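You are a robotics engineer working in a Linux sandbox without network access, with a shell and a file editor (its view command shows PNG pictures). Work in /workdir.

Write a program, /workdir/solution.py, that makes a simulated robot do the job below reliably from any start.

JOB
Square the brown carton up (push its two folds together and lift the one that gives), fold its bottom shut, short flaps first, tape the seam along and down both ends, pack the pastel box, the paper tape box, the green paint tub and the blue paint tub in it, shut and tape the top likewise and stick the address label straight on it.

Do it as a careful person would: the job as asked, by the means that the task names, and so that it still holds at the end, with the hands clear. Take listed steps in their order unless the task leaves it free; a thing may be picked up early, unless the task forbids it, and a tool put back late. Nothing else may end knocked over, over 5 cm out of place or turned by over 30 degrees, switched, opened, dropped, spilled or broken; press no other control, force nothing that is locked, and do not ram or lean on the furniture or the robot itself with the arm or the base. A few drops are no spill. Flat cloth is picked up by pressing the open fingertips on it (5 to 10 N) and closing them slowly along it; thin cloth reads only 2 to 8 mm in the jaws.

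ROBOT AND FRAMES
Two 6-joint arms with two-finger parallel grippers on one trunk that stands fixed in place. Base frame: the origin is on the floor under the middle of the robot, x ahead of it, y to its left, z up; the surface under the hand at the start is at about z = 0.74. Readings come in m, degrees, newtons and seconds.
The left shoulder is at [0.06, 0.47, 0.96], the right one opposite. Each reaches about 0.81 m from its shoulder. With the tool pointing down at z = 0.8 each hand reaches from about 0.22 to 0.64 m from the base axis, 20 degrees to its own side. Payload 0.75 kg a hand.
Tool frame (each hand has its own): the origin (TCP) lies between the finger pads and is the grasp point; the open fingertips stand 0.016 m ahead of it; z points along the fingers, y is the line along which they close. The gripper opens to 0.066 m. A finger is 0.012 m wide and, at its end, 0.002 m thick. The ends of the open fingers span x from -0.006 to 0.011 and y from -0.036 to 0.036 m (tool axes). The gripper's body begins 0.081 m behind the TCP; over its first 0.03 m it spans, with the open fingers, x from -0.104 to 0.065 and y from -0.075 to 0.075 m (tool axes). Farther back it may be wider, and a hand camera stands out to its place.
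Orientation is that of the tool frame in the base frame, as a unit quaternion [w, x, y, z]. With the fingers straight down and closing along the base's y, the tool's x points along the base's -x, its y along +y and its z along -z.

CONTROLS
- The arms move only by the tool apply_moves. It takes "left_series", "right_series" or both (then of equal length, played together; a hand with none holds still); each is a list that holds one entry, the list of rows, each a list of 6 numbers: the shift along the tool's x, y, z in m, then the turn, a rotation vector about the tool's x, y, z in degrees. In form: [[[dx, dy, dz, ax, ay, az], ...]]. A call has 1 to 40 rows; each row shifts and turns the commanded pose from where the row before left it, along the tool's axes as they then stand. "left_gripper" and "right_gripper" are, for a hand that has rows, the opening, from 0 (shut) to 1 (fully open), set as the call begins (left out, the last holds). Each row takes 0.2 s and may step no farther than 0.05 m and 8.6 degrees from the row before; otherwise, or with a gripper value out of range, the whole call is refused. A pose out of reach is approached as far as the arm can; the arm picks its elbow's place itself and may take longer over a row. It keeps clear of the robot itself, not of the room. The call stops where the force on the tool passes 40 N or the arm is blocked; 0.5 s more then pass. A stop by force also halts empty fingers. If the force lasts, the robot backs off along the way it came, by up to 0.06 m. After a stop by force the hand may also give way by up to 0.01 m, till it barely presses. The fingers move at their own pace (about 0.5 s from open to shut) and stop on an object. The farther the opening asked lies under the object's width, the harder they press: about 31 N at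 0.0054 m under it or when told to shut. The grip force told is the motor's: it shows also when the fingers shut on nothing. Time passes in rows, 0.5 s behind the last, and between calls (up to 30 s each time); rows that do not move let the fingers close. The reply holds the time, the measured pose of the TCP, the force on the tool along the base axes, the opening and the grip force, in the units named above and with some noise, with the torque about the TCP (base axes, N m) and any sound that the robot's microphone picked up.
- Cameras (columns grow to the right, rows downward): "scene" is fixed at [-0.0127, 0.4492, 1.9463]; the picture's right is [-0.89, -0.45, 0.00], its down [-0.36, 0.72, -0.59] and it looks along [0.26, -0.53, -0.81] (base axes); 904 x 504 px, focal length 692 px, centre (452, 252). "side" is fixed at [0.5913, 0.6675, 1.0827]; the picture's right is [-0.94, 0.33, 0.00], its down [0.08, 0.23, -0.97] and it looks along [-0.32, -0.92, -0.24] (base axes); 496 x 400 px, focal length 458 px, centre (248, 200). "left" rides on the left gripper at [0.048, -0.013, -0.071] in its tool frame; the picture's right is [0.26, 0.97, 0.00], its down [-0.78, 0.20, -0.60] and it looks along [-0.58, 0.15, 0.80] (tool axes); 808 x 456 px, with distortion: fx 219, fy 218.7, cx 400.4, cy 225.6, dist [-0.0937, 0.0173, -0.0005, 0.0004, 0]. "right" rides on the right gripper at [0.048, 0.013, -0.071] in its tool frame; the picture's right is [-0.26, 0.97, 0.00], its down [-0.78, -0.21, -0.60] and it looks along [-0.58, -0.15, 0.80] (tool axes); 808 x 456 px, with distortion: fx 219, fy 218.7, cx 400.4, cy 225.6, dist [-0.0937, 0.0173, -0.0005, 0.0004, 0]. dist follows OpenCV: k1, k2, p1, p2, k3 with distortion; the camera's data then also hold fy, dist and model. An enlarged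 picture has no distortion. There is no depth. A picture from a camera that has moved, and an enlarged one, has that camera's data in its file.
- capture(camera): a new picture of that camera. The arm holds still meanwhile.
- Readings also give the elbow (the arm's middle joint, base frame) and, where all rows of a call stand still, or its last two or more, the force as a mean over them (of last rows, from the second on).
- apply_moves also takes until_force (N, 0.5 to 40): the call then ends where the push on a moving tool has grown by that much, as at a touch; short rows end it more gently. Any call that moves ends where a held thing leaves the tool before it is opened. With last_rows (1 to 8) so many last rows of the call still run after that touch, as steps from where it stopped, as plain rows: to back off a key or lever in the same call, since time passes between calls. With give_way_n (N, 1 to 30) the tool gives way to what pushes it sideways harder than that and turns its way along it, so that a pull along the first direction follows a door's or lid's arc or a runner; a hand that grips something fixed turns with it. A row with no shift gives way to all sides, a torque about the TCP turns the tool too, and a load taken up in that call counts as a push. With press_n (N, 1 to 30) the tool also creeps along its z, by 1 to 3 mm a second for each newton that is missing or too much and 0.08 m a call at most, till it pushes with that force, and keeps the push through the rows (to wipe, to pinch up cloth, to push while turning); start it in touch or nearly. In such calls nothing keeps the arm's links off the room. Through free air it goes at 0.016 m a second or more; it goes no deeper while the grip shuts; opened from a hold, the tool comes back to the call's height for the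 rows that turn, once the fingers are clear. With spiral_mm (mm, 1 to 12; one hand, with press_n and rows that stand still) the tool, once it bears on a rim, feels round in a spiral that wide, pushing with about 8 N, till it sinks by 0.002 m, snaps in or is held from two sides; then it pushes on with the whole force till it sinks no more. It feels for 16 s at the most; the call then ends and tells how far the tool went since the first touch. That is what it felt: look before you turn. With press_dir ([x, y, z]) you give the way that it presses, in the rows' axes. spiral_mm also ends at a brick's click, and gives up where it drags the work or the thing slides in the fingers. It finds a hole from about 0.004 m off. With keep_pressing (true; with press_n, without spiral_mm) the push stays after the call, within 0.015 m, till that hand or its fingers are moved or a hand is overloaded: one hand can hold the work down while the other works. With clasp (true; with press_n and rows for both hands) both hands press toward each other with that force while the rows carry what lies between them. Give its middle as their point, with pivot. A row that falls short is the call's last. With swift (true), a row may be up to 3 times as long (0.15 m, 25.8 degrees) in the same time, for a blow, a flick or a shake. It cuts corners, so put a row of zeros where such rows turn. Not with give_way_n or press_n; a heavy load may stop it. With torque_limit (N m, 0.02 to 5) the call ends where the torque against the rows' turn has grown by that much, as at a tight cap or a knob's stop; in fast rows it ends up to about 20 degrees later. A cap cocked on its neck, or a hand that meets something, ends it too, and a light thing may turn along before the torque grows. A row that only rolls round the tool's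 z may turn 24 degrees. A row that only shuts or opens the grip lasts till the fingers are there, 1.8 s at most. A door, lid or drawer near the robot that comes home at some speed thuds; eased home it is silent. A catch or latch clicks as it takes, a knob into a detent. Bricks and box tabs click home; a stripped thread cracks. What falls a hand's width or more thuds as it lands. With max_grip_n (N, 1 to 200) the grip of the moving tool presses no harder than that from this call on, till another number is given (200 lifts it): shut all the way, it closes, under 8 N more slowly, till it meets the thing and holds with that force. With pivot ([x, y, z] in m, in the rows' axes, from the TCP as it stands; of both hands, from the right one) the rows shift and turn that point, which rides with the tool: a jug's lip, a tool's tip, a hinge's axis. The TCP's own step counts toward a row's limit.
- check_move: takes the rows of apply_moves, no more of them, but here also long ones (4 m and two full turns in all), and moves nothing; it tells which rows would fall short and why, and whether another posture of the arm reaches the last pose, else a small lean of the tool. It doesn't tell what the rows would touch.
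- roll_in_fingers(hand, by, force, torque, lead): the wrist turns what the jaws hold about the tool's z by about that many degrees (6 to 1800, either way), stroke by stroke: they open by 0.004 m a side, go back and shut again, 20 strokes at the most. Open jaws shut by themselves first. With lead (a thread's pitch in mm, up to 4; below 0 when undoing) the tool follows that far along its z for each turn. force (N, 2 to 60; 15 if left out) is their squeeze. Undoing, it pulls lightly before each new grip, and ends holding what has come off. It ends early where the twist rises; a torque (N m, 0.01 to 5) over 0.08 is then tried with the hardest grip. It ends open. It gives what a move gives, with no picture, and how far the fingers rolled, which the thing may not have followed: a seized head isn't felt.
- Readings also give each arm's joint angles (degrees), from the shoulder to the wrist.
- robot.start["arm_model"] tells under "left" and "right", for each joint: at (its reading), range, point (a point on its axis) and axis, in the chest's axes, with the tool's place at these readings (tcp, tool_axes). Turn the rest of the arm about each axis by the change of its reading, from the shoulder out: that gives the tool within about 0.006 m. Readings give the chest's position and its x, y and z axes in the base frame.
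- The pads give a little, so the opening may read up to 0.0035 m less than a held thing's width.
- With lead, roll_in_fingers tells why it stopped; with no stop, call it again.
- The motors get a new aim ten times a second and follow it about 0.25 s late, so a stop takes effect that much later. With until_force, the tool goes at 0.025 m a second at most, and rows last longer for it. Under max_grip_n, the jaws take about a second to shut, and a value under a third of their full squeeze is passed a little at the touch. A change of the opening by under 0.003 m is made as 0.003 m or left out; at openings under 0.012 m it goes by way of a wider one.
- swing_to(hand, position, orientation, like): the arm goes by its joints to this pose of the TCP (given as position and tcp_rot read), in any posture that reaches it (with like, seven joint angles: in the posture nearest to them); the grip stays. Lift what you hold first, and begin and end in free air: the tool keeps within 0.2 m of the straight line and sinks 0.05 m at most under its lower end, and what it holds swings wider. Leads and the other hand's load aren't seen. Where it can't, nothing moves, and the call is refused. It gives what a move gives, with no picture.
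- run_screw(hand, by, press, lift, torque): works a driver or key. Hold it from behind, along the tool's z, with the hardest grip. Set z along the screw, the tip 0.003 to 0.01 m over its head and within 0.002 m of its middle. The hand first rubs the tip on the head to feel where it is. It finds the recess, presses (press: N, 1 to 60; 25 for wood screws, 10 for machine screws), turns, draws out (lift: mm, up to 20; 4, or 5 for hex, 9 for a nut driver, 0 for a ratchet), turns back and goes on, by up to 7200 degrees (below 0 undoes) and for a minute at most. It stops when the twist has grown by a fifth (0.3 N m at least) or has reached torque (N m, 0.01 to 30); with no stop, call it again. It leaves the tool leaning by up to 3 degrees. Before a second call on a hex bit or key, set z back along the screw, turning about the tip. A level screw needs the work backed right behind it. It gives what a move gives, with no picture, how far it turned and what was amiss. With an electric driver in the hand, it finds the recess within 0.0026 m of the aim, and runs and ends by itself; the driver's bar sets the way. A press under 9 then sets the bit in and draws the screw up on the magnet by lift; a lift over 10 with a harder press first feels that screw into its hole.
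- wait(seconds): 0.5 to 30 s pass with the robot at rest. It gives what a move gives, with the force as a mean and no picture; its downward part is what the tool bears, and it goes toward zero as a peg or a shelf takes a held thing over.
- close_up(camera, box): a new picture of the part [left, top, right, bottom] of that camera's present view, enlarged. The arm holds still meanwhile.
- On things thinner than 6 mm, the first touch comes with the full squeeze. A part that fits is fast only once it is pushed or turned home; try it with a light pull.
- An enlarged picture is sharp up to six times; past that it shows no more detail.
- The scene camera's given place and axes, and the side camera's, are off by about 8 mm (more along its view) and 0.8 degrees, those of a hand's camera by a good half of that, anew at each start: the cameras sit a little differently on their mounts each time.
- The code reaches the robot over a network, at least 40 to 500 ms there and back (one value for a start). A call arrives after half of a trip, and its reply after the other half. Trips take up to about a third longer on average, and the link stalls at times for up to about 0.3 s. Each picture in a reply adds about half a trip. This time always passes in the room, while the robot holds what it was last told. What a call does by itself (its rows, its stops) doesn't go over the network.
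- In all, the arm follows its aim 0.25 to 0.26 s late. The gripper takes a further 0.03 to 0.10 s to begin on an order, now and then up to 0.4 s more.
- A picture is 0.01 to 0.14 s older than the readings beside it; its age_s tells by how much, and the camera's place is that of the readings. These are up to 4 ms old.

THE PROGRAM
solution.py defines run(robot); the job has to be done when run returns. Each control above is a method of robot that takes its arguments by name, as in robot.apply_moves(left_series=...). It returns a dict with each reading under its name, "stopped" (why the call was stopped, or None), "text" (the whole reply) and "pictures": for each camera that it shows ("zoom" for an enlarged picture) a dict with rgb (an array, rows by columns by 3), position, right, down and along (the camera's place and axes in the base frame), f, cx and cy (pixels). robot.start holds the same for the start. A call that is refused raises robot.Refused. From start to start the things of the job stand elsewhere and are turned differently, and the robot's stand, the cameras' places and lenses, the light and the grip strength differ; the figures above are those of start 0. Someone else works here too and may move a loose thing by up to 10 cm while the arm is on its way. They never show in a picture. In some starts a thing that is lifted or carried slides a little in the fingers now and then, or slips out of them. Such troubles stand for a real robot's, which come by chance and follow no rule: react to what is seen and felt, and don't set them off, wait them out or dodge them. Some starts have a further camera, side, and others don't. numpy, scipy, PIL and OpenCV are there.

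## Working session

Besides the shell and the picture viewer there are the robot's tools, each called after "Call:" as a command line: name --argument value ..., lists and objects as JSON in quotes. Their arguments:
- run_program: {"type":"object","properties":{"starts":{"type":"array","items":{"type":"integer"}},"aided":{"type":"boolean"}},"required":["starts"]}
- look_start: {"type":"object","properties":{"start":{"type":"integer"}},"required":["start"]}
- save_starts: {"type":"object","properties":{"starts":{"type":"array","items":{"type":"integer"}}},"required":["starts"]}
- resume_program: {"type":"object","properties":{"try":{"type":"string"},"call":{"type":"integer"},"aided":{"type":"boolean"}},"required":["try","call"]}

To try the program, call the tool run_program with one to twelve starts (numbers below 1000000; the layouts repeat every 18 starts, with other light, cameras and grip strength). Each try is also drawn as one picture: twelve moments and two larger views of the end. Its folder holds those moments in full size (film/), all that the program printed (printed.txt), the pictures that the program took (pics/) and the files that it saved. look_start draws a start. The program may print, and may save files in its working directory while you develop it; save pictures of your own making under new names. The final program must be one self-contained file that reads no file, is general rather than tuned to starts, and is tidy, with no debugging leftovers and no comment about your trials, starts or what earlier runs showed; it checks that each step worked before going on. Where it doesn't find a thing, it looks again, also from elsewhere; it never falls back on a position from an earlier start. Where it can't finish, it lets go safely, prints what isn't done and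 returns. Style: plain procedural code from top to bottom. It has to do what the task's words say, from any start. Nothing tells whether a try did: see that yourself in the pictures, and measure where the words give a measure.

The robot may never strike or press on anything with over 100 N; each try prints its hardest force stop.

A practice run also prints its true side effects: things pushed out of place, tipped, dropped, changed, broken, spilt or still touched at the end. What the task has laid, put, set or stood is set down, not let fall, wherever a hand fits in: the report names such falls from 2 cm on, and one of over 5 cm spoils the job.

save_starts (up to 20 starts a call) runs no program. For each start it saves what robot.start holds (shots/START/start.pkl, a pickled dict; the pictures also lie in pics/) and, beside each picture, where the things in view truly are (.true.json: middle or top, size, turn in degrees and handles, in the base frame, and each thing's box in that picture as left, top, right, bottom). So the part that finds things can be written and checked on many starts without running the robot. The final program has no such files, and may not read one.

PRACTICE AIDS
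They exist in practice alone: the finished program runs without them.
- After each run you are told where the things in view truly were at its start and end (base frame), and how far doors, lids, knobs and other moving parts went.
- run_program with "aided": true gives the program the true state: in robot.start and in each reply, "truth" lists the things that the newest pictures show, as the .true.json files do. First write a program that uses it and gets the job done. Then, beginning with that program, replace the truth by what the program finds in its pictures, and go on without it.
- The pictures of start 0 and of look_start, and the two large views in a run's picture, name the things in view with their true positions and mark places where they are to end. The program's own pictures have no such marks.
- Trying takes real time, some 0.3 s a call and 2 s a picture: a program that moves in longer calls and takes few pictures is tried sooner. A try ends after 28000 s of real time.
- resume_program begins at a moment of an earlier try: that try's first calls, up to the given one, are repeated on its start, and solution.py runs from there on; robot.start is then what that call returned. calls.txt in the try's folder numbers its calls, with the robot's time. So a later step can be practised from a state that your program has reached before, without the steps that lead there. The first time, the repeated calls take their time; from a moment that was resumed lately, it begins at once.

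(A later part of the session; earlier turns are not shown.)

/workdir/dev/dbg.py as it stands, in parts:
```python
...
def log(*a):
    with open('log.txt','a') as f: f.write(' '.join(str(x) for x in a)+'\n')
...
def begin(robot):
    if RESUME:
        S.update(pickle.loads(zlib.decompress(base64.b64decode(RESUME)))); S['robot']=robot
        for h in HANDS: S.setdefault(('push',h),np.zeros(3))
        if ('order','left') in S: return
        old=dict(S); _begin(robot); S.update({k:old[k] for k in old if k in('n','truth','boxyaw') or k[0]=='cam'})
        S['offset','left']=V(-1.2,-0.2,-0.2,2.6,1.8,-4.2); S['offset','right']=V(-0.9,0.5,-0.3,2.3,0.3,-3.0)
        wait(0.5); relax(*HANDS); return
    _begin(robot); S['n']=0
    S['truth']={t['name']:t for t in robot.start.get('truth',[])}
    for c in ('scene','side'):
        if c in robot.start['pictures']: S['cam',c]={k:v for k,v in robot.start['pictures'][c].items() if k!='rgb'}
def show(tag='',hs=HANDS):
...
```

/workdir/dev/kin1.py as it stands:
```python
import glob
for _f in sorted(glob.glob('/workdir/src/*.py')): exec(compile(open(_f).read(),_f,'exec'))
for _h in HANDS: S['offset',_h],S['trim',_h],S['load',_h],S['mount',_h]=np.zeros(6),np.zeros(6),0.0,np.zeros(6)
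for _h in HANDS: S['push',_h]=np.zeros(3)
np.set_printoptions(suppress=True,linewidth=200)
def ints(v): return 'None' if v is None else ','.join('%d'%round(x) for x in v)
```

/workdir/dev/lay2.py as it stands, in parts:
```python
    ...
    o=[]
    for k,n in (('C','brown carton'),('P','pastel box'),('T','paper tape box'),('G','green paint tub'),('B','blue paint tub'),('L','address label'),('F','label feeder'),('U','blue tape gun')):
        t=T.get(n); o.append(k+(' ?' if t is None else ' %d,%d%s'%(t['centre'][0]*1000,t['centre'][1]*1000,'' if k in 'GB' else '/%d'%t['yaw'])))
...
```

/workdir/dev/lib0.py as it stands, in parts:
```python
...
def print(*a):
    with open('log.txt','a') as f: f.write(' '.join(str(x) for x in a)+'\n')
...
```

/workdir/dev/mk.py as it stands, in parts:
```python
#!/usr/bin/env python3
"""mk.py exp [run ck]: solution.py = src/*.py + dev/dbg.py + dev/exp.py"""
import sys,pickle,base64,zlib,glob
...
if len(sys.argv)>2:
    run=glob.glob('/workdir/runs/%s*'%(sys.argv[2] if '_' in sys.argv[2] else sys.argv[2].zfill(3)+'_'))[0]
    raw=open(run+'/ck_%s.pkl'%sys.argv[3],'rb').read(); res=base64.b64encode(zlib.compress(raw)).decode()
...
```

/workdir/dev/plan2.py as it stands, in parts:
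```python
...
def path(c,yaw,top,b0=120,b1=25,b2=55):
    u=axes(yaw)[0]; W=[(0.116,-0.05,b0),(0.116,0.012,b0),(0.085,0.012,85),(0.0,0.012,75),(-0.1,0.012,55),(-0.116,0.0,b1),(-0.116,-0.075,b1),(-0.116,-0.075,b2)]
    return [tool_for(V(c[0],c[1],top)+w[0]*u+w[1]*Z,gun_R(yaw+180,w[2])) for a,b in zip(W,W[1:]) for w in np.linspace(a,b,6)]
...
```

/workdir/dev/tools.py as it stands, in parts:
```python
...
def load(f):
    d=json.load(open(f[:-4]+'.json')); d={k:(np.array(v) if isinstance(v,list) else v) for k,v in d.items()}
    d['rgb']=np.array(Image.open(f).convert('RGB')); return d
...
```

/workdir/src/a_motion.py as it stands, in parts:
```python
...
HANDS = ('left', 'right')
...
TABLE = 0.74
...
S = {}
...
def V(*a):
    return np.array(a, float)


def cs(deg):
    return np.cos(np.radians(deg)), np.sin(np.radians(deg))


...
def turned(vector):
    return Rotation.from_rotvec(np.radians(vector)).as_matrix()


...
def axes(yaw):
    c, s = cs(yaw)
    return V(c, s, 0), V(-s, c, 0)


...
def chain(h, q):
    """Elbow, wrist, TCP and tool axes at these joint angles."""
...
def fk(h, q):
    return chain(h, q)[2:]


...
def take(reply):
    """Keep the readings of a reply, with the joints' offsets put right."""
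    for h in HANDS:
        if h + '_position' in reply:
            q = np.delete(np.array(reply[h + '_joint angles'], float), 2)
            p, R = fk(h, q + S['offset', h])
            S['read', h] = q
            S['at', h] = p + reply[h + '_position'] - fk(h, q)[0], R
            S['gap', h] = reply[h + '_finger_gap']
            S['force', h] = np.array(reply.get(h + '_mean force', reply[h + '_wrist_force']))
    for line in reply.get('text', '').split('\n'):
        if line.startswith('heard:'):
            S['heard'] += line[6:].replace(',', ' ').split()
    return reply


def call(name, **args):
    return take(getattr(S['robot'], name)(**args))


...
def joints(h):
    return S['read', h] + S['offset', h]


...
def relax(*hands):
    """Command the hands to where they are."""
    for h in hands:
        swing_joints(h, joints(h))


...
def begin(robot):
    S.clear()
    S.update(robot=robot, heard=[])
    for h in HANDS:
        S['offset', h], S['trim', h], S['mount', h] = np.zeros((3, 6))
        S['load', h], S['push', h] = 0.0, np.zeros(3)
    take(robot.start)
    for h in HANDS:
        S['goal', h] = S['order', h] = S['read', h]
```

View /workdir/pics/a.png

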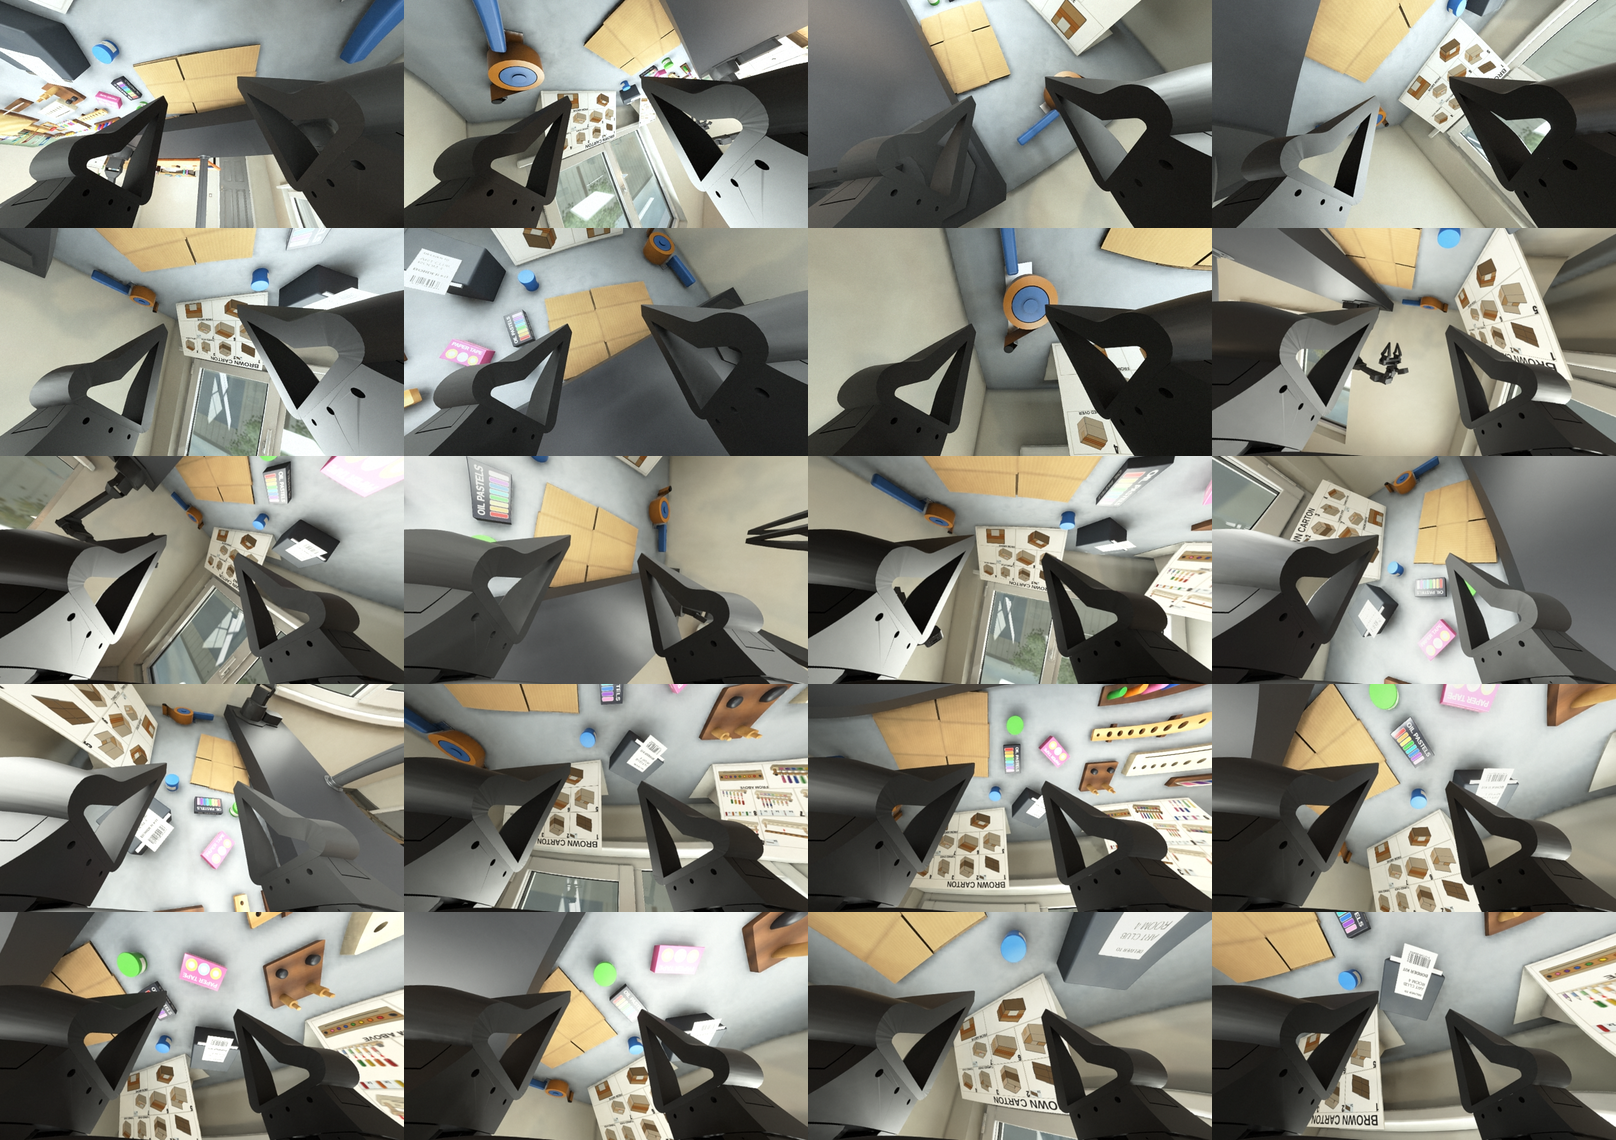

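```bash
cd /workdir
python3 - <<'E'
s=open('src/a_motion.py').read()
s=s.replace("""        S['offset', h], S['trim', h], S['mount', h] = np.zeros((3, 6))
""","""        S['offset', h], S['trim', h] = np.zeros((2, 6))
""")
s=s.replace("""    take(robot.start)
    for h in HANDS:
        S['goal', h] = S['order', h] = S['read', h]""","""    take(robot.start)
    relax(*HANDS)""")
open('src/a_motion.py','w').write(s)
s=open('dev/dbg.py').read()
s=s.replace("_begin(robot); S['n']=0\n","_begin(robot)\n")
open('dev/dbg.py','w').write(s)
E
cat > src/b_vision.py <<'E'
# ------------------------------------------------------------------ seeing

def prepare(name, raw):
    """A picture without its distortion, with the readings that place its camera."""
    rgb = raw['rgb']
    K = np.array([[raw['f'], 0, raw['cx']], [0, raw.get('fy', raw['f']), raw['cy']], [0, 0, 1]])
    if 'dist' in raw:
        plain = K + np.array([[0, 0, 44], [0, 0, 24], [0, 0, 0]])
        size = rgb.shape[1] + 88, rgb.shape[0] + 48
        maps = cv2.initUndistortRectifyMap(K, np.array(raw['dist'], float), None, plain, size, cv2.CV_32FC1)
        rgb, K = cv2.remap(rgb, *maps, cv2.INTER_CUBIC), plain
    pic = dict(name=name, rgb=cv2.GaussianBlur(rgb.astype(np.float32), (0, 0), 0.6), K=K, q=S.get(('read', name)),
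               told=(np.array(raw['position']), np.c_[raw['right'], raw['down'], raw['along']]))
    return place(pic)


def place(pic):
    """Put the camera where the calibration says that it truly is."""
    name, (eye, M) = pic['name'], pic['told']
    mount = S.get(('mount', name), np.zeros(6))
    p, R, p1, R1 = 0, np.eye(3), 0, np.eye(3)
    if name in HANDS:
        (p, R), (p1, R1) = fk(name, pic['q']), fk(name, pic['q'] + S['offset', name])
    pic['eye'] = p1 + R1 @ (R.T @ (eye - p) + mount[3:] / 1000)
    pic['lens'] = pic['K'] @ (R1 @ turned(mount[:3]) @ R.T @ M).T
    return pic


def picture(name):
    return prepare(name, call('capture', camera=name)['pictures'][name])


def project(pic, points):
    w = (points - pic['eye']) @ pic['lens'].T
    return w[..., :2] / np.maximum(w[..., 2:], 0.005)


def sample(image, uv, order=1):
    return map_coordinates(image, [uv[..., 1], uv[..., 0]], order=order, cval=np.nan)


def grid(low, high, z, cell):
    x, y = np.meshgrid(np.arange(low[0], high[0], cell), np.arange(low[1], high[1], cell))
    return np.dstack([x, y, np.full_like(x, z)])


def balance(pics):
    """Take the colour cast of a camera from the grey table."""
    points = grid((0.25, -0.5), (0.6, 0.2), TABLE, 0.005)
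    rgb = np.vstack([np.stack([sample(p['rgb'][..., k], project(p, points)).ravel() for k in range(3)], 1) for p in pics])
    rgb = rgb[(rgb.min(1) > 70) & (rgb.max(1) < 250)]
    tint = np.log(rgb / rgb.mean(1, keepdims=True))
    middle = np.zeros(3)
    for width in (0.3, 0.2, 0.12, 0.08):
        middle = np.median(tint[np.abs(tint - middle).max(1) < width], 0)
    S['white', pics[0]['name']] = np.exp(middle).astype(np.float32)


def shade(pic, kind):
    """How much each pixel has of a colour, from 0 to 1."""
    if kind not in pic:
        r, g, b = (pic['rgb'] / S['white', pic['name']]).transpose(2, 0, 1)
        total = r + g + b + 40
        pic[kind] = np.clip({
            'tan': lambda: (r - b) / total / 0.2,
            'green': lambda: (g - np.maximum(r, b)) / total / 0.15,
            'blue': lambda: (b - np.maximum(r, g - 0.3 * (b - r))) / total / 0.1,
            'pink': lambda: (np.minimum(r, b + 0.3 * (r - b)) - g - 0.3 * np.maximum(g - b, 0)) / total / 0.1,
            'light': lambda: (total - 40) / 765,
        }[kind](), 0, 1)
    return pic[kind]


def solid(corner, a, b, c, step=0.01):
    """Points along the edges of a block, and the edges' directions."""
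    points, ways = [], []
    for d, e, f in ((a, b, c), (b, c, a), (c, a, b)):
        n = int(round(np.linalg.norm(d) / step))
        for start in (corner, corner + e, corner + f, corner + e + f):
            points += [start + d * (k + 0.5) / n for k in range(n)]
            ways += [d / np.linalg.norm(d)] * n
    corners = [corner + i * a + j * b + k * c for i in (0, 1) for j in (0, 1) for k in (0, 1)]
    return np.array(points), np.array(ways), np.array(corners)


def carton(shear, bottom=(0, 0), top=(0, 0)):
    """Walls and flaps about the tube's middle: x along it, z toward the top. Flaps: (short, long), 90 is shut."""
    e = V(*cs(shear), 0)
    folds = [-0.1 * X - 0.07 * e, 0.1 * X - 0.07 * e, 0.1 * X + 0.07 * e, -0.1 * X + 0.07 * e]
    parts = []
    for k in range(4):
        a, side = folds[k], folds[(k + 1) % 4] - folds[k]
        size = 0.14 if k % 2 else 0.2
        out, half = np.cross(side / size, Z), 0.047 if k % 2 else 0.0505
        parts.append(solid(a - half * Z, side, 2 * half * Z, 0.0036 * out))
        for s, angles in ((-1, bottom), (1, top)):
            co, si = cs(angles[1 - k % 2])
            face = co * out + s * si * Z
            parts.append(solid(a + 0.0025 * side / size + s * half * Z + 0.0018 * (out - face), side * (1 - 0.005 / size),
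                               0.0703 * (s * co * Z - si * out), 0.0036 * face))
    return parts


def posed(parts, p, R):
    return [(points @ R.T + p, ways @ R.T, corners @ R.T + p) for points, ways, corners in parts]


def edges(pic, parts, kind, reach):
    """Which points of a model make its outline, the picture's edge nearest to each, and the way across that edge."""
    points, ways = [np.vstack([part[k] for part in parts]) for k in (0, 1)]
    cover = np.zeros(pic['rgb'].shape[:2], np.uint8)
    for part in parts:
        hull = cv2.convexHull(np.float32(np.clip(project(pic, part[2]), -20000, 20000)))
        cv2.fillConvexPoly(cover, np.int32(hull * 8), 1, shift=3)
    cover = cover.astype(np.float32)
    uv = project(pic, points)
    out = (project(pic, points + 0.001 * ways) - uv)[:, ::-1] * V(1, -1)
    out /= np.linalg.norm(out, axis=1, keepdims=True) + 1e-9
    out[sample(cover, uv + 2 * out) > sample(cover, uv - 2 * out)] *= -1
    free = (sample(cover, uv + 1.5 * out) < 0.5) & (sample(cover, uv + 5 * out) < 0.5) & (sample(cover, uv - 2 * out) > 0.5)
    which = np.flatnonzero(free & ((points - pic['eye']) @ pic['lens'][2] > 0.02))
    uv, out = uv[which], out[which]
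    steps = np.arange(-reach - 3, reach + 3.1, 0.5)
    line = uv[:, None] + steps[:, None] * out[:, None]
    colour, light = sample(shade(pic, kind), line), sample(shade(pic, 'light'), line)
    n = len(steps) - 12
    fall = np.nan_to_num(sum(colour[:, k:k + n] - colour[:, k + 7:k + 7 + n] for k in range(6)) / 6)
    fall *= (light[:, 12:] > 0.55 * light[:, :-12]) & (light[:, 12:] > 0.2)
    best = np.clip((fall * (1 - 0.3 * np.abs(steps[6:-6]) / reach)).argmax(1), 1, n - 2)
    a, b, c = [fall[np.arange(len(uv)), best + k] for k in (-1, 0, 1)]
    off = steps[best + 6] + 0.5 * np.clip((a - c) / (2 * (a - 2 * b + c) - 1e-9), -0.5, 0.5)
    found = b > 0.25
    return which[found], (uv + off[:, None] * out)[found], out[found], len(which)


def fit(pics, model, x, spread, kind, reaches, always=None):
    """Fit the outline of model(x) to the pictures; gives x and the share of the outline that agrees."""
    first, spread = np.array(x, float), np.array(spread, float)
    x = first.copy()

    def misses(z, seen, prior=True):
        parts = model(first + z * spread)
        points = np.vstack([part[0] for part in parts])
        return np.concatenate([((project(pic, points[which]) - at) * out).sum(1)
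                               for pic, (which, at, out, _) in zip(pics, seen)] + [z] * prior)

    z = np.zeros(len(x))
    for reach in reaches:
        parts = model(first + z * spread)
        seen = [edges(pic, parts, kind, reach) for pic in pics]
        z = least_squares(misses, z, args=(seen,), loss='cauchy', f_scale=max(0.7, reach / 5), max_nfev=8).x
    return first + z * spread, np.sum(np.abs(misses(z, seen, False)) < 1.5) / max(40, sum(s[3] for s in seen))
E
cat > dev/data.py <<'E'
import sys,pickle,json; sys.path.insert(0,'/workdir/dev')
from kin1 import *
from PIL import Image
def load_views(run):
    D,T=pickle.load(open(run+'/views.pkl','rb')); fs=sorted(f for f in glob.glob(run+'/pics/*.png') if '/000_' not in f)
    for k in [k for k in S if k[0] in('mount','white')]: del S[k]
    for h in HANDS: S['offset',h]=np.zeros(6)
    P=[]
    for d,f in zip(D,fs):
        if d['h'] in HANDS: S['read',d['h']]=d['read']
        p=prepare(d['h'],dict(d['pic'],rgb=np.array(Image.open(f).convert('RGB')))); p['tag']=d['tag']; P.append(p)
    return P,T
def flat_view(pic,low,high,z,cell):
    uv=project(pic,grid(low,high,z,cell)).astype(np.float32)
    return np.clip(cv2.remap(pic['rgb']/S.get(('white',pic['name']),1),uv[...,0],uv[...,1],cv2.INTER_CUBIC),0,255).astype(np.uint8)[::-1]
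E
cat > dev/t1.py <<'E'
from data import *
rows=[]
for run in sorted(glob.glob('/workdir/runs/071_*')):
    P,T=load_views(run)
    for n in ('scene',)+HANDS: balance([p for p in P if p['name']==n and p['tag'] in('cal','scene')])
    print(run[-6:],[S['white',n].round(2) for n in ('scene',)+HANDS])
    p=[p for p in P if p['tag']=='goods'][1]
    a=cv2.resize(np.clip(p['rgb']/S['white','left'],0,255).astype(np.uint8)[:330,150:750],(400,220),interpolation=cv2.INTER_AREA)
    m=np.dstack([np.maximum(shade(p,'pink'),0),shade(p,'green'),shade(p,'blue')])[:330,150:750]; t=np.dstack([shade(p,'tan')]*3)[:330,150:750]
    rows.append(np.hstack([a]+[cv2.resize((k*255).astype(np.uint8),(400,220),interpolation=cv2.INTER_AREA) for k in (m,t)]))
Image.fromarray(np.vstack(rows)).save('/workdir/pics/a.png')
E
cd dev; python3 t1.py
```

```text
start0 [array([0.98, 1.01, 1.01], dtype=float32), array([1.04, 1.  , 0.96], dtype=float32), array([0.99, 0.99, 1.01], dtype=float32)]
start1 [array([0.97, 1.01, 1.02], dtype=float32), array([1.  , 1.  , 0.99], dtype=float32), array([1., 1., 1.], dtype=float32)]
start2 [array([0.99, 1.  , 1.01], dtype=float32), array([1.  , 1.01, 1.  ], dtype=float32), array([0.96, 1.01, 1.03], dtype=float32)]
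start3 [array([1.03, 1.01, 0.96], dtype=float32), array([1.04, 1.01, 0.95], dtype=float32), array([1.04, 1.  , 0.96], dtype=float32)]
start5 [array([1.02, 1.01, 0.97], dtype=float32), array([1.03, 1.01, 0.96], dtype=float32), array([1.01, 1.01, 0.98], dtype=float32)]
start8 [array([0.95, 1.02, 1.03], dtype=float32), array([0.99, 1.02, 0.99], dtype=float32), array([0.96, 1.02, 1.02], dtype=float32)]
```

View /workdir/pics/a.png

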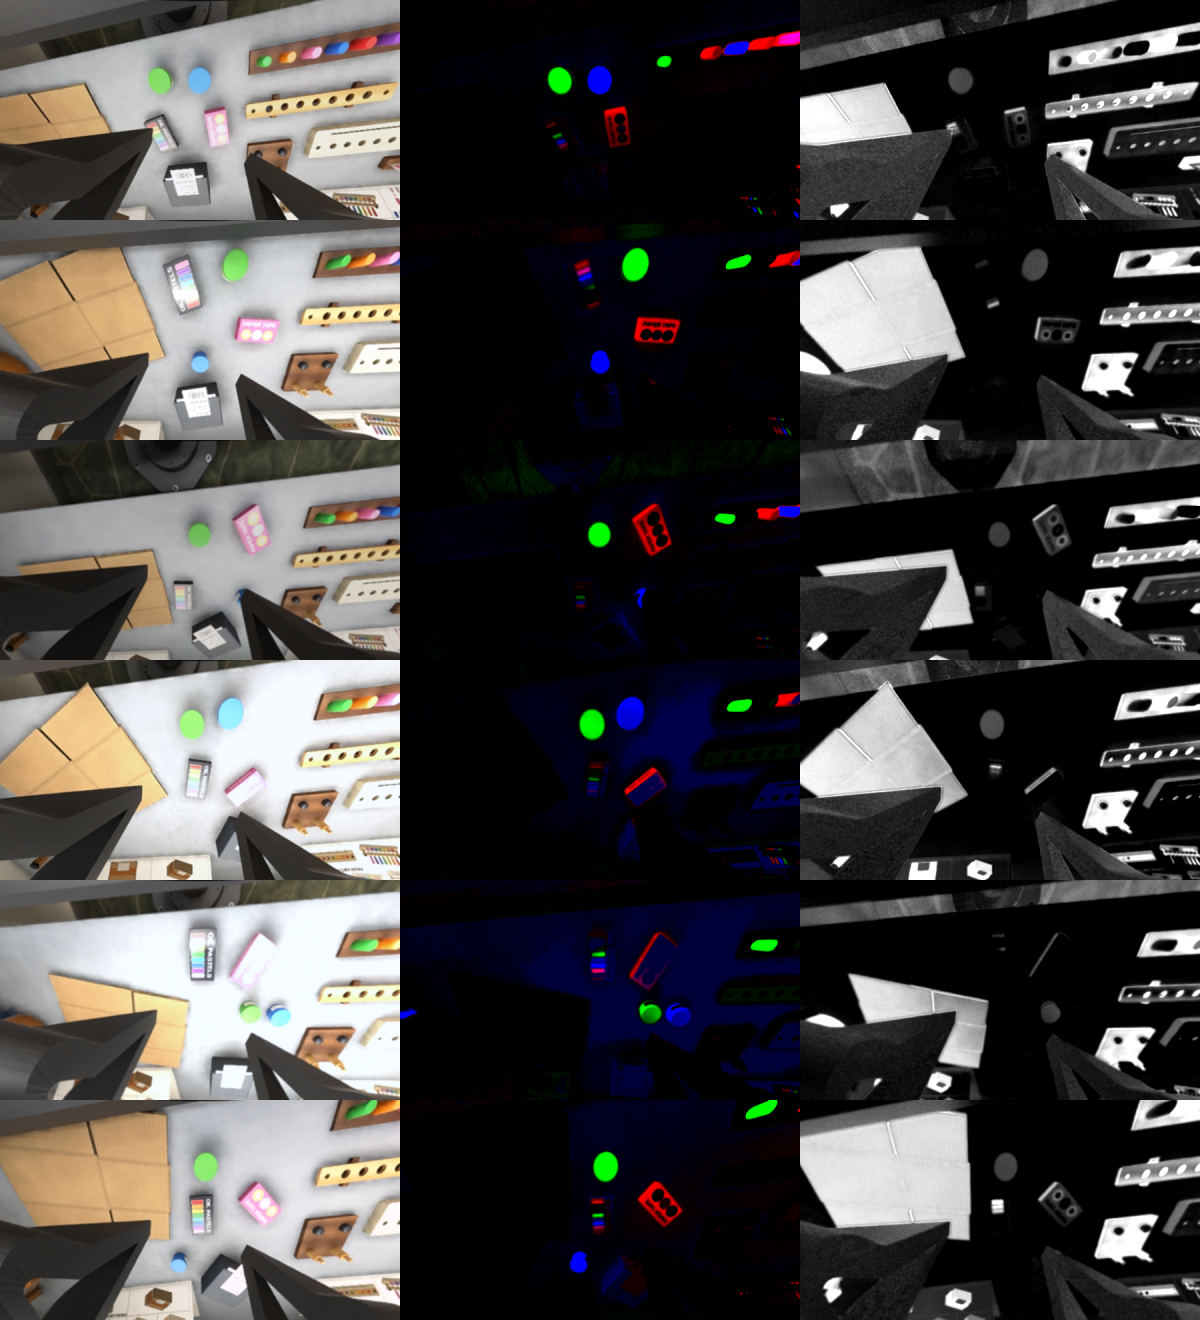

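```bash
cd /workdir; python3 - <<'E'
s=open('src/b_vision.py').read()
s=s.replace("""               told=(np.array(raw['position']), np.c_[raw['right'], raw['down'], raw['along']]))
    return place(pic)
""","""               told=(np.array(raw['position']), np.c_[raw['right'], raw['down'], raw['along']]))
    place(pic)
    free = np.uint8(rgb.max(2) > 0)
    if name in HANDS:
        p, R = fk(name, joints(name))
        for s in (-1, 1):
            finger = [V(x, s * (S['gap', name] / 2 + y), z) for z, xs, ys in FINGER for x in xs for y in ys]
            paint(free, project(pic, np.array(finger) @ R.T + p), 0)
    pic['free'] = cv2.erode(free, np.ones((5, 5))).astype(np.float32)
    return pic
""")
s=s.replace("def prepare(","FINGER = [(0.018, (-0.008, 0.013), (-0.002, 0.005)), (-0.04, (-0.03, 0.03), (-0.002, 0.045)), (-0.065, (-0.05, 0.03), (-0.002, 0.06))]\n\n\ndef prepare(")
s=s.replace("""def sample(""","""def paint(image, corners, value):
    cv2.fillConvexPoly(image, np.int32(cv2.convexHull(np.float32(np.clip(corners, -20000, 20000))) * 8), value, shift=3)


def sample(""")
s=s.replace("""        hull = cv2.convexHull(np.float32(np.clip(project(pic, part[2]), -20000, 20000)))
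        cv2.fillConvexPoly(cover, np.int32(hull * 8), 1, shift=3)
""","""        paint(cover, project(pic, part[2]), 1)
""")
s=s.replace("which = np.flatnonzero(free & (","which = np.flatnonzero(free & (sample(pic['free'], uv) > 0.5) & (")
s=s.replace("""        r, g, b = (pic['rgb'] / S['white', pic['name']]).transpose(2, 0, 1)
""","""        white = S['white', pic['name']]
        r, g, b = np.minimum(pic['rgb'] / white, 250 / white.max()).transpose(2, 0, 1)
""")
s=s.replace("""    points, ways = [], []
    for d, e, f in ((a, b, c), (b, c, a), (c, a, b)):
        n = int(round(np.linalg.norm(d) / step))
        for start in (corner, corner + e, corner + f, corner + e + f):
            points += [start + d * (k + 0.5) / n for k in range(n)]
            ways += [d / np.linalg.norm(d)] * n
    corners = [corner + i * a + j * b + k * c for i in (0, 1) for j in (0, 1) for k in (0, 1)]
    return np.array(points), np.array(ways), np.array(corners)
""","""    points, ways = [], []
    for d, e, f in ((a, b, c), (b, c, a), (c, a, b)):
        size = np.linalg.norm(d)
        n = int(size / step + 0.37)
        line = corner + np.outer(np.arange(n) + 0.5, d) / max(n, 1)
        points += [line, line + e, line + f, line + e + f]
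        ways.append(np.tile(d / size, (4 * n, 1)))
    return np.vstack(points), np.vstack(ways), corner + np.array(list(np.ndindex(2, 2, 2))) @ np.array([a, b, c])
""")
s=s.replace('''def carton(shear, bottom=(0, 0), top=(0, 0)):
    """Walls and flaps about the tube's middle: x along it, z toward the top. Flaps: (short, long), 90 is shut."""''','''def carton(shear, low=(0, 0), high=(0, 0)):
    """Walls and flaps about the carton's middle, x along the seam. Flaps: (short, long) angles, 90 is shut."""''').replace("((-1, bottom), (1, top))","((-1, low), (1, high))")
s=s.replace("def fit(pics, model, x, spread, kind, reaches, always=None):","def fit(pics, model, x, spread, kind, reaches):").replace("    x = first.copy()\n","").replace("z = np.zeros(len(x))","z = np.zeros(len(first))")
s+='''

def from_above(pics, kind, points):
    """A colour over a level grid, as the mean of the pictures that show each cell."""
    total, weight = 0, 0.3
    for pic in pics:
        uv = np.float32(project(pic, points))
        free = cv2.remap(pic['free'], uv, None, cv2.INTER_LINEAR)
        total = total + free * cv2.remap(shade(pic, kind), uv, None, cv2.INTER_LINEAR)
        weight = weight + free
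    return total / weight


def match(pics, pattern, size, z, low, high, yaws, cell):
    """Where, and how turned, a pattern fits best. pattern(x, y) gives each colour's weights about its middle."""
    points = grid(V(*low) - size, V(*high) + size, z, cell)
    n = int(size / cell)
    x, y = np.meshgrid(*[np.arange(-n, n + 1) * cell] * 2)
    maps = {kind: from_above(pics, kind, points) for kind in pattern(x, y)}
    best = -np.inf, None
    for yaw in yaws:
        co, si = cs(yaw)
        score = sum(cv2.matchTemplate(maps[kind], np.float32(w), cv2.TM_CCORR) for kind, w in pattern(co * x + si * y, co * y - si * x).items())
        i, j = np.unravel_index(score.argmax(), score.shape)
        if score[i, j] > best[0]:
            best = score[i, j], V(*points[i + n, j + n, :2], yaw)
    return best


def within(distance, rim):
    """Weights for a mean inside a shape less the mean over a rim round it; distance is below zero inside."""
    inside, outside = distance < 0, (distance >= 0) & (distance < rim)
    return inside / inside.sum() - outside / outside.sum()


def oblong(x, y, length, width):
    return np.maximum(np.abs(x) - length / 2, np.abs(y) - width / 2)


def lying(x, y, yaw, shear, parts=None):
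    """The carton lying on a long wall whose middle is at x, y."""
    u, v = axes(yaw)
    co, si = cs(shear)
    return posed(parts or carton(shear), V(x, y, TABLE + 0.0036) + 0.07 * (co * u + si * Z), np.c_[u, Z, -v])


def spot_flat(pics):
    """The rough place of the flat carton, as for lying."""
    score, (x, y, yaw) = match(pics, lambda x, y: {'tan': within(oblong(x, y, 0.34, 0.24), 0.04)}, 0.27, TABLE + 0.008,
                               (0.2, -0.48), (0.6, 0.0), range(-135, -44, 5), 0.006)
    return score, V(*(V(x, y, 0) - 0.07 * axes(yaw)[0])[:2], yaw)


def calibrate(pics):
    """Find the joints' offsets and the cameras' mounts from many views of the flat carton, and its place too."""
    for name in HANDS + ('scene',):
        balance([pic for pic in pics if pic['name'] == name])
    flat = carton(2)

    def model(x):
        S['offset', 'left'], S['mount', 'left'], S['offset', 'right'], S['mount', 'right'], S['mount', 'scene'] = x[3:].reshape(5, 6)
        for pic in pics:
            place(pic)
        return lying(*x[:3], 2, flat)

    spread = [0.05, 0.05, 10] + ([3] * 6 + [0.4] * 3 + [5] * 3) * 2 + [0.8] * 3 + [10] * 3
    x, share = fit(pics, model, np.r_[spot_flat(pics)[1], np.zeros(30)], spread, 'tan', (40, 30, 20, 12, 7, 4, 3))
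    model(x)
    return x[:3], share
'''
open('src/b_vision.py','w').write(s)
s=open('dev/data.py').read()
s=s.replace("S['read',d['h']]=d['read']","S['read',d['h']]=d['read']; S['gap',d['h']]=0.066")
open('dev/data.py','w').write(s)
E
cat > dev/t2.py <<'E'
from data import *
import time
for run in sorted(glob.glob('/workdir/runs/%s*'%(sys.argv[1] if len(sys.argv)>1 else '071_'))):
    P,T=load_views(run); t0=time.time()
    C=[p for p in P if p['tag'] in('cal','scene')]
    x,share=calibrate(C); t=T['brown carton']
    print(run[-7:],'%.1fs share %.2f err'%(time.time()-t0,share),((x[:2]-t['centre'][:2])*1000).round(1),'%.1f'%(x[2]-t['yaw']))
    for h in HANDS: print('    ',h[0],S['offset',h].round(1),S['mount',h].round(1))
    pickle.dump({k:v for k,v in S.items() if k[0] in('offset','mount','white')},open(run+'/calib.pkl','wb'))
ims=[]
for p in C[1:13:2]:
    im=np.clip(p['rgb'],0,255).astype(np.uint8).copy(); im[p['free']==0]//=2; im[p['free']==0,0]+=60
    w,at,out,n=edges(p,lying(*x,2),'tan',3)
    for a in at: cv2.circle(im,(int(a[0]),int(a[1])),2,(255,0,0),-1)
    ims.append(cv2.resize(im,(448,252),interpolation=cv2.INTER_AREA))
Image.fromarray(np.vstack([np.hstack(ims[:3]),np.hstack(ims[3:])])).save('/workdir/pics/a.png')
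E
cd dev; python3 t2.py
```

```text
_start0 3.7s share 0.95 err [-6.2 -2.4] -0.8
     l [ 0.1 -0.4  0.   1.5  0.4 -3.6] [ 0.2  0.   0.   1.5 -3.6  3.4]
     r [-1.1  0.1  0.2  1.3  2.  -0.5] [ 0.1  0.2 -0.  -1.1  1.1  0.1]
_start1 5.3s share 0.85 err [-3.1  0.6] 0.6
     l [-2.1 -0.4 -0.1  3.9  3.4  1. ] [-0.8  0.1 -0.   6.3 -0.8 -1.4]
     r [ 0.5  0.3 -0.2  0.1 -0.4  0.5] [ -0.4   0.2   0.  -10.1   1.3   3.6]
_start2 3.6s share 0.99 err [-1.7  3.2] 0.1
     l [ 0.3  0.  -0.  -1.9  1.7  0.4] [ 0.1  0.4 -0.  -0.1  0.2 -0.2]
     r [ 0.9  0.1  0.1 -0.9 -0.5  1.2] [-0.6 -0.3 -0.  -2.1  2.  -1.7]
_start3 3.6s share 0.93 err [-4.2  0.8] 0.3
     l [ 0.2 -0.4  0.6 -0.9  1.  -0.6] [-0.1 -0.3 -0.   3.1  3.2  4. ]
     r [-0.6 -0.2  0.2  1.6  1.3  3.8] [ 0.  -0.   0.  -1.  -6.5  5.1]
_start5 3.7s share 0.93 err [ 0.9 -5.3] -1.2
     l [-0.4 -0.2  0.7  2.6 -2.8  0.9] [-0.2  0.2 -0.   2.8 -6.1 -2.6]
     r [-0.4 -0.2  0.1 -0.6  0.8  1.4] [-0.5 -0.5  0.  -5.7  2.1 -0.5]
_start8 4.4s share 0.74 err [-0.5 -2.8] 0.7
     l [-0.8 -0.4  0.4  2.1  1.1 -2.3] [-0.1 -0.1  0.  -1.5 -0.7 -2.4]
     r [ 0.7  0.3 -0.5 -2.5  1.5 -1.1] [ 0.1 -0.2 -0.  -2.8 -0.3 -0.4]
```

View /workdir/pics/a.png

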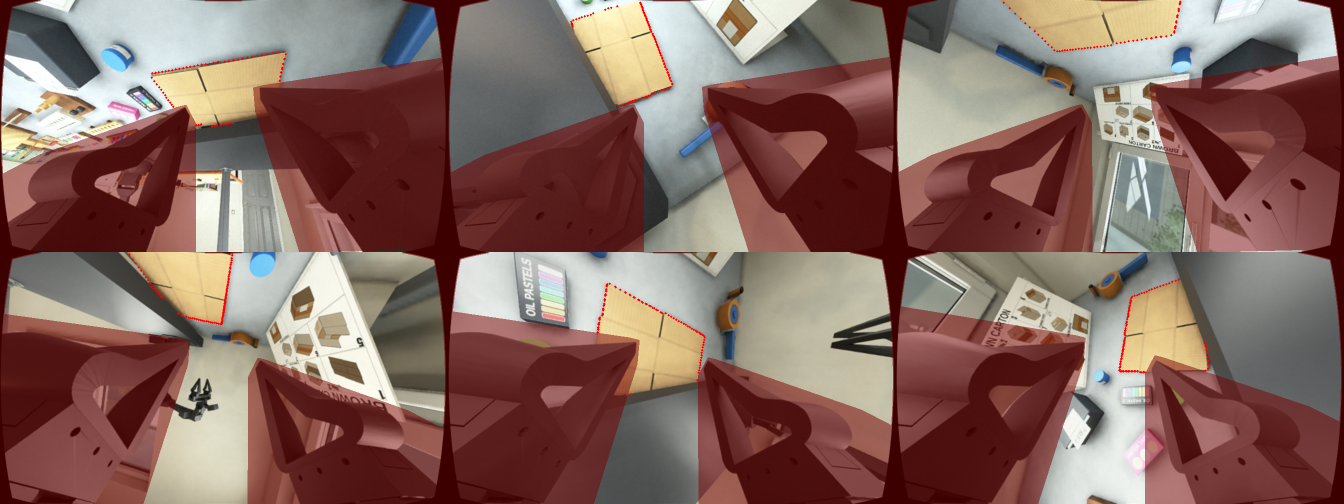

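```bash
cd /workdir; sed -i 's/^FINGER = .*/FINGER = [(0.017, (-0.007, 0.012), (-0.001, 0.004)), (-0.03, (-0.022, 0.016), (0, 0.028)), (-0.065, (-0.05, 0.01), (0, 0.04))]/' src/b_vision.py
cat > dev/t3.py <<'E'
from data import *
def grav(h,q):
    def U(q):
        e,w,t,R=chain(h,q); return 9.81*(0.8*e[2]/2+0.75*(e[2]+w[2])/2+0.75*(w+0.085*R[:,2]+0.005*R[:,0])[2])
    return np.array([-(U(q+0.01*e)-U(q))/np.radians(0.01) for e in np.eye(6)])
ALL=[]
for run in sorted(glob.glob('/workdir/runs/071_*')):
    P,T=load_views(run); C=[p for p in P if p['tag'] in('cal','scene')]
    x,share=calibrate(C); t=T['brown carton']; flat=carton(2)
    C=[p for p in P if p['name']!='scene']
    for p in C: place(p); p['g']=grav(p['name'],p['q']); p['q0']=p['q']
    seen=[edges(p,lying(*x,2),'tan',4) for p in C]
    x0=np.r_[x,S['offset','left'],S['mount','left'],S['offset','right'],S['mount','right']]
    sp=np.array([0.05,0.05,10]+([3]*6+[.4]*3+[5]*3)*2+[1]*5+[0.5]*1+[3]*3)
    def res(y,fix,full=False):
        pts=np.vstack([k[0] for k in lying(*y[:3],2,flat)]); out=[]
        pts=pts+y[35]*Z/1000; m=pts.mean(0); u,v=axes(y[2]); pts=pts+np.outer((pts-m)@u/0.17*y[33]/1000,u)+np.outer((pts-m)@v/0.12*y[34]/1000,v)
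        for p,(w,at,o,_) in zip(C,seen):
            k=3+12*(p['name']=='right'); S['offset',p['name']]=y[k:k+6]+np.r_[0,y[27:32]]*p['g']; S['mount',p['name']]=y[k+6:k+12]; place(p)
            out.append(((project(p,pts[w])-at)*o).sum(1)+y[32])
        if full: return out
        pr=y/sp; pr[:3]=(y[:3]-np.r_[t['centre'][:2],t['yaw']])/(V(.0005,.0005,.3)/5 if fix else sp[:3])
        return np.r_[np.concatenate(out),pr]
    for name,free,fix in (('base',range(27),0),('true',range(27),1),('+grav',range(32),0),('+bias',list(range(27))+[32,33,34],0),('+all',range(36),0)):
        free=list(free); y0=np.r_[x0,np.zeros(9)]
        def f(z): y=y0.copy(); y[free]=z; return res(y,fix)
        y=y0.copy(); y[free]=least_squares(f,y0[free],loss='soft_l1',f_scale=0.5,x_scale=sp[free],max_nfev=12).x
        r=np.concatenate(res(y,fix,True))
        print(run[-6:],name,'mad %.3f'%(1.48*np.median(np.abs(r))),'err',((y[:2]-t['centre'][:2])*1000).round(1),'%.1f'%(y[2]-t['yaw']),'q1 %.1f %.1f'%(y[3],y[15]),y[27:].round(2) if len(free)>27 else '')
E
cd dev; python3 t3.py
```

```text
start0 base mad 0.488 err [-6.5 -1.9] -0.8 q1 0.1 -1.0 
start0 true mad 0.479 err [-6.5 -1.6] -0.8 q1 0.1 -1.0 
start0 +grav mad 0.456 err [-6.8 -1.3] -0.8 q1 0.1 -0.9 [ 0.02 -0.08 -0.04  0.11 -0.06  0.    0.    0.    0.  ]
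start0 +bias mad 0.415 err [-5.7 -2.4] -0.8 q1 0.1 -1.1 [ 0.    0.    0.    0.    0.   -0.12  0.47  0.99  0.  ]
start0 +all mad 0.421 err [-5.5 -2.3] -0.8 q1 0.0 -1.1 [ 0.01 -0.12 -0.31 -0.17  0.12  0.03  0.25  0.83  1.29]
start1 base mad 0.665 err [-3.7  1.5] 0.5 q1 -2.0 0.6 
start1 true mad 0.681 err [-3.2  1.1] 0.5 q1 -2.0 0.5 
start1 +grav mad 0.580 err [-4.2  2. ] 0.6 q1 -2.0 0.7 [ 0.05 -0.37 -0.12  0.38 -0.81  0.    0.    0.    0.  ]
start1 +bias mad 0.552 err [-3.6  1.4] 0.6 q1 -2.1 0.5 [ 0.    0.    0.    0.    0.    0.21 -0.33  0.53  0.  ]
start1 +all mad 0.510 err [-3.4  1.8] 0.6 q1 -2.1 0.6 [ 0.04 -0.41 -0.44  0.02 -0.05  0.44 -0.55  0.26  1.27]
start2 base mad 0.489 err [-1.9  3.9] 0.0 q1 0.3 1.0 
start2 true mad 0.486 err [-1.6  3.5] 0.0 q1 0.3 0.9 
start2 +grav mad 0.475 err [-1.9  4.2] 0.1 q1 0.3 1.0 [ 0.  -0.1 -0.1 -0.   0.7  0.   0.   0.   0. ]
start2 +bias mad 0.456 err [-0.8  3.4] 0.0 q1 0.3 0.9 [ 0.    0.    0.    0.    0.   -0.02  0.49  0.8   0.  ]
start2 +all mad 0.457 err [-0.   3.6] 0.1 q1 0.2 0.9 [-0.01 -0.05 -0.13 -0.25  1.09 -0.04  0.53  0.9  -0.36]
start3 base mad 0.575 err [-6.   2.6] 0.4 q1 0.3 -0.2 
start3 true mad 0.566 err [-5.6  2.3] 0.4 q1 0.3 -0.3 
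start3 +grav mad 0.569 err [-7.   2.7] 0.4 q1 0.3 -0.2 [ 0.02 -0.1   0.25  0.04  0.27  0.    0.    0.    0.  ]
start3 +bias mad 0.473 err [-4.9  2. ] 0.4 q1 0.2 -0.4 [0.   0.   0.   0.   0.   0.13 0.01 0.93 0.  ]
start3 +all mad 0.464 err [-5.   2.4] 0.5 q1 0.1 -0.3 [ 0.   -0.17 -0.01 -0.19  0.8   0.09 -0.06  0.95 -0.03]
start5 base mad 0.561 err [-0.5 -5.3] -1.1 q1 -0.3 -0.3 
start5 true mad 0.557 err [-0.2 -4.9] -1.0 q1 -0.4 -0.3 
start5 +grav mad 0.521 err [-1.2 -4.7] -1.0 q1 -0.3 -0.2 [ 0.03 -0.07 -0.01  0.07  0.2   0.    0.    0.    0.  ]
start5 +bias mad 0.521 err [ 0.8 -6. ] -1.0 q1 -0.4 -0.5 [0.   0.   0.   0.   0.   0.1  0.17 0.71 0.  ]
start5 +all mad 0.517 err [ 0.3 -5.3] -1.0 q1 -0.4 -0.4 [ 0.02 -0.07 -0.1  -0.18  0.68  0.1  -0.01  0.68 -0.14]
start8 base mad 0.502 err [-1.5 -1.9] 0.6 q1 -0.8 0.8 
start8 true mad 0.491 err [-1.1 -1.6] 0.6 q1 -0.8 0.8 
start8 +grav mad 0.499 err [-2.1 -1.6] 0.6 q1 -0.7 0.9 [ 0.03 -0.04  0.03  0.01  0.48  0.    0.    0.    0.  ]
start8 +bias mad 0.504 err [-1.5 -1.9] 0.6 q1 -0.8 0.8 [ 0.    0.    0.    0.    0.   -0.24  0.87  0.75  0.  ]
start8 +all mad 0.465 err [-2.6 -1.7] 0.6 q1 -0.7 0.9 [ 0.03 -0.06 -0.05 -0.08  0.25 -0.32  1.01  0.82  1.34]
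```

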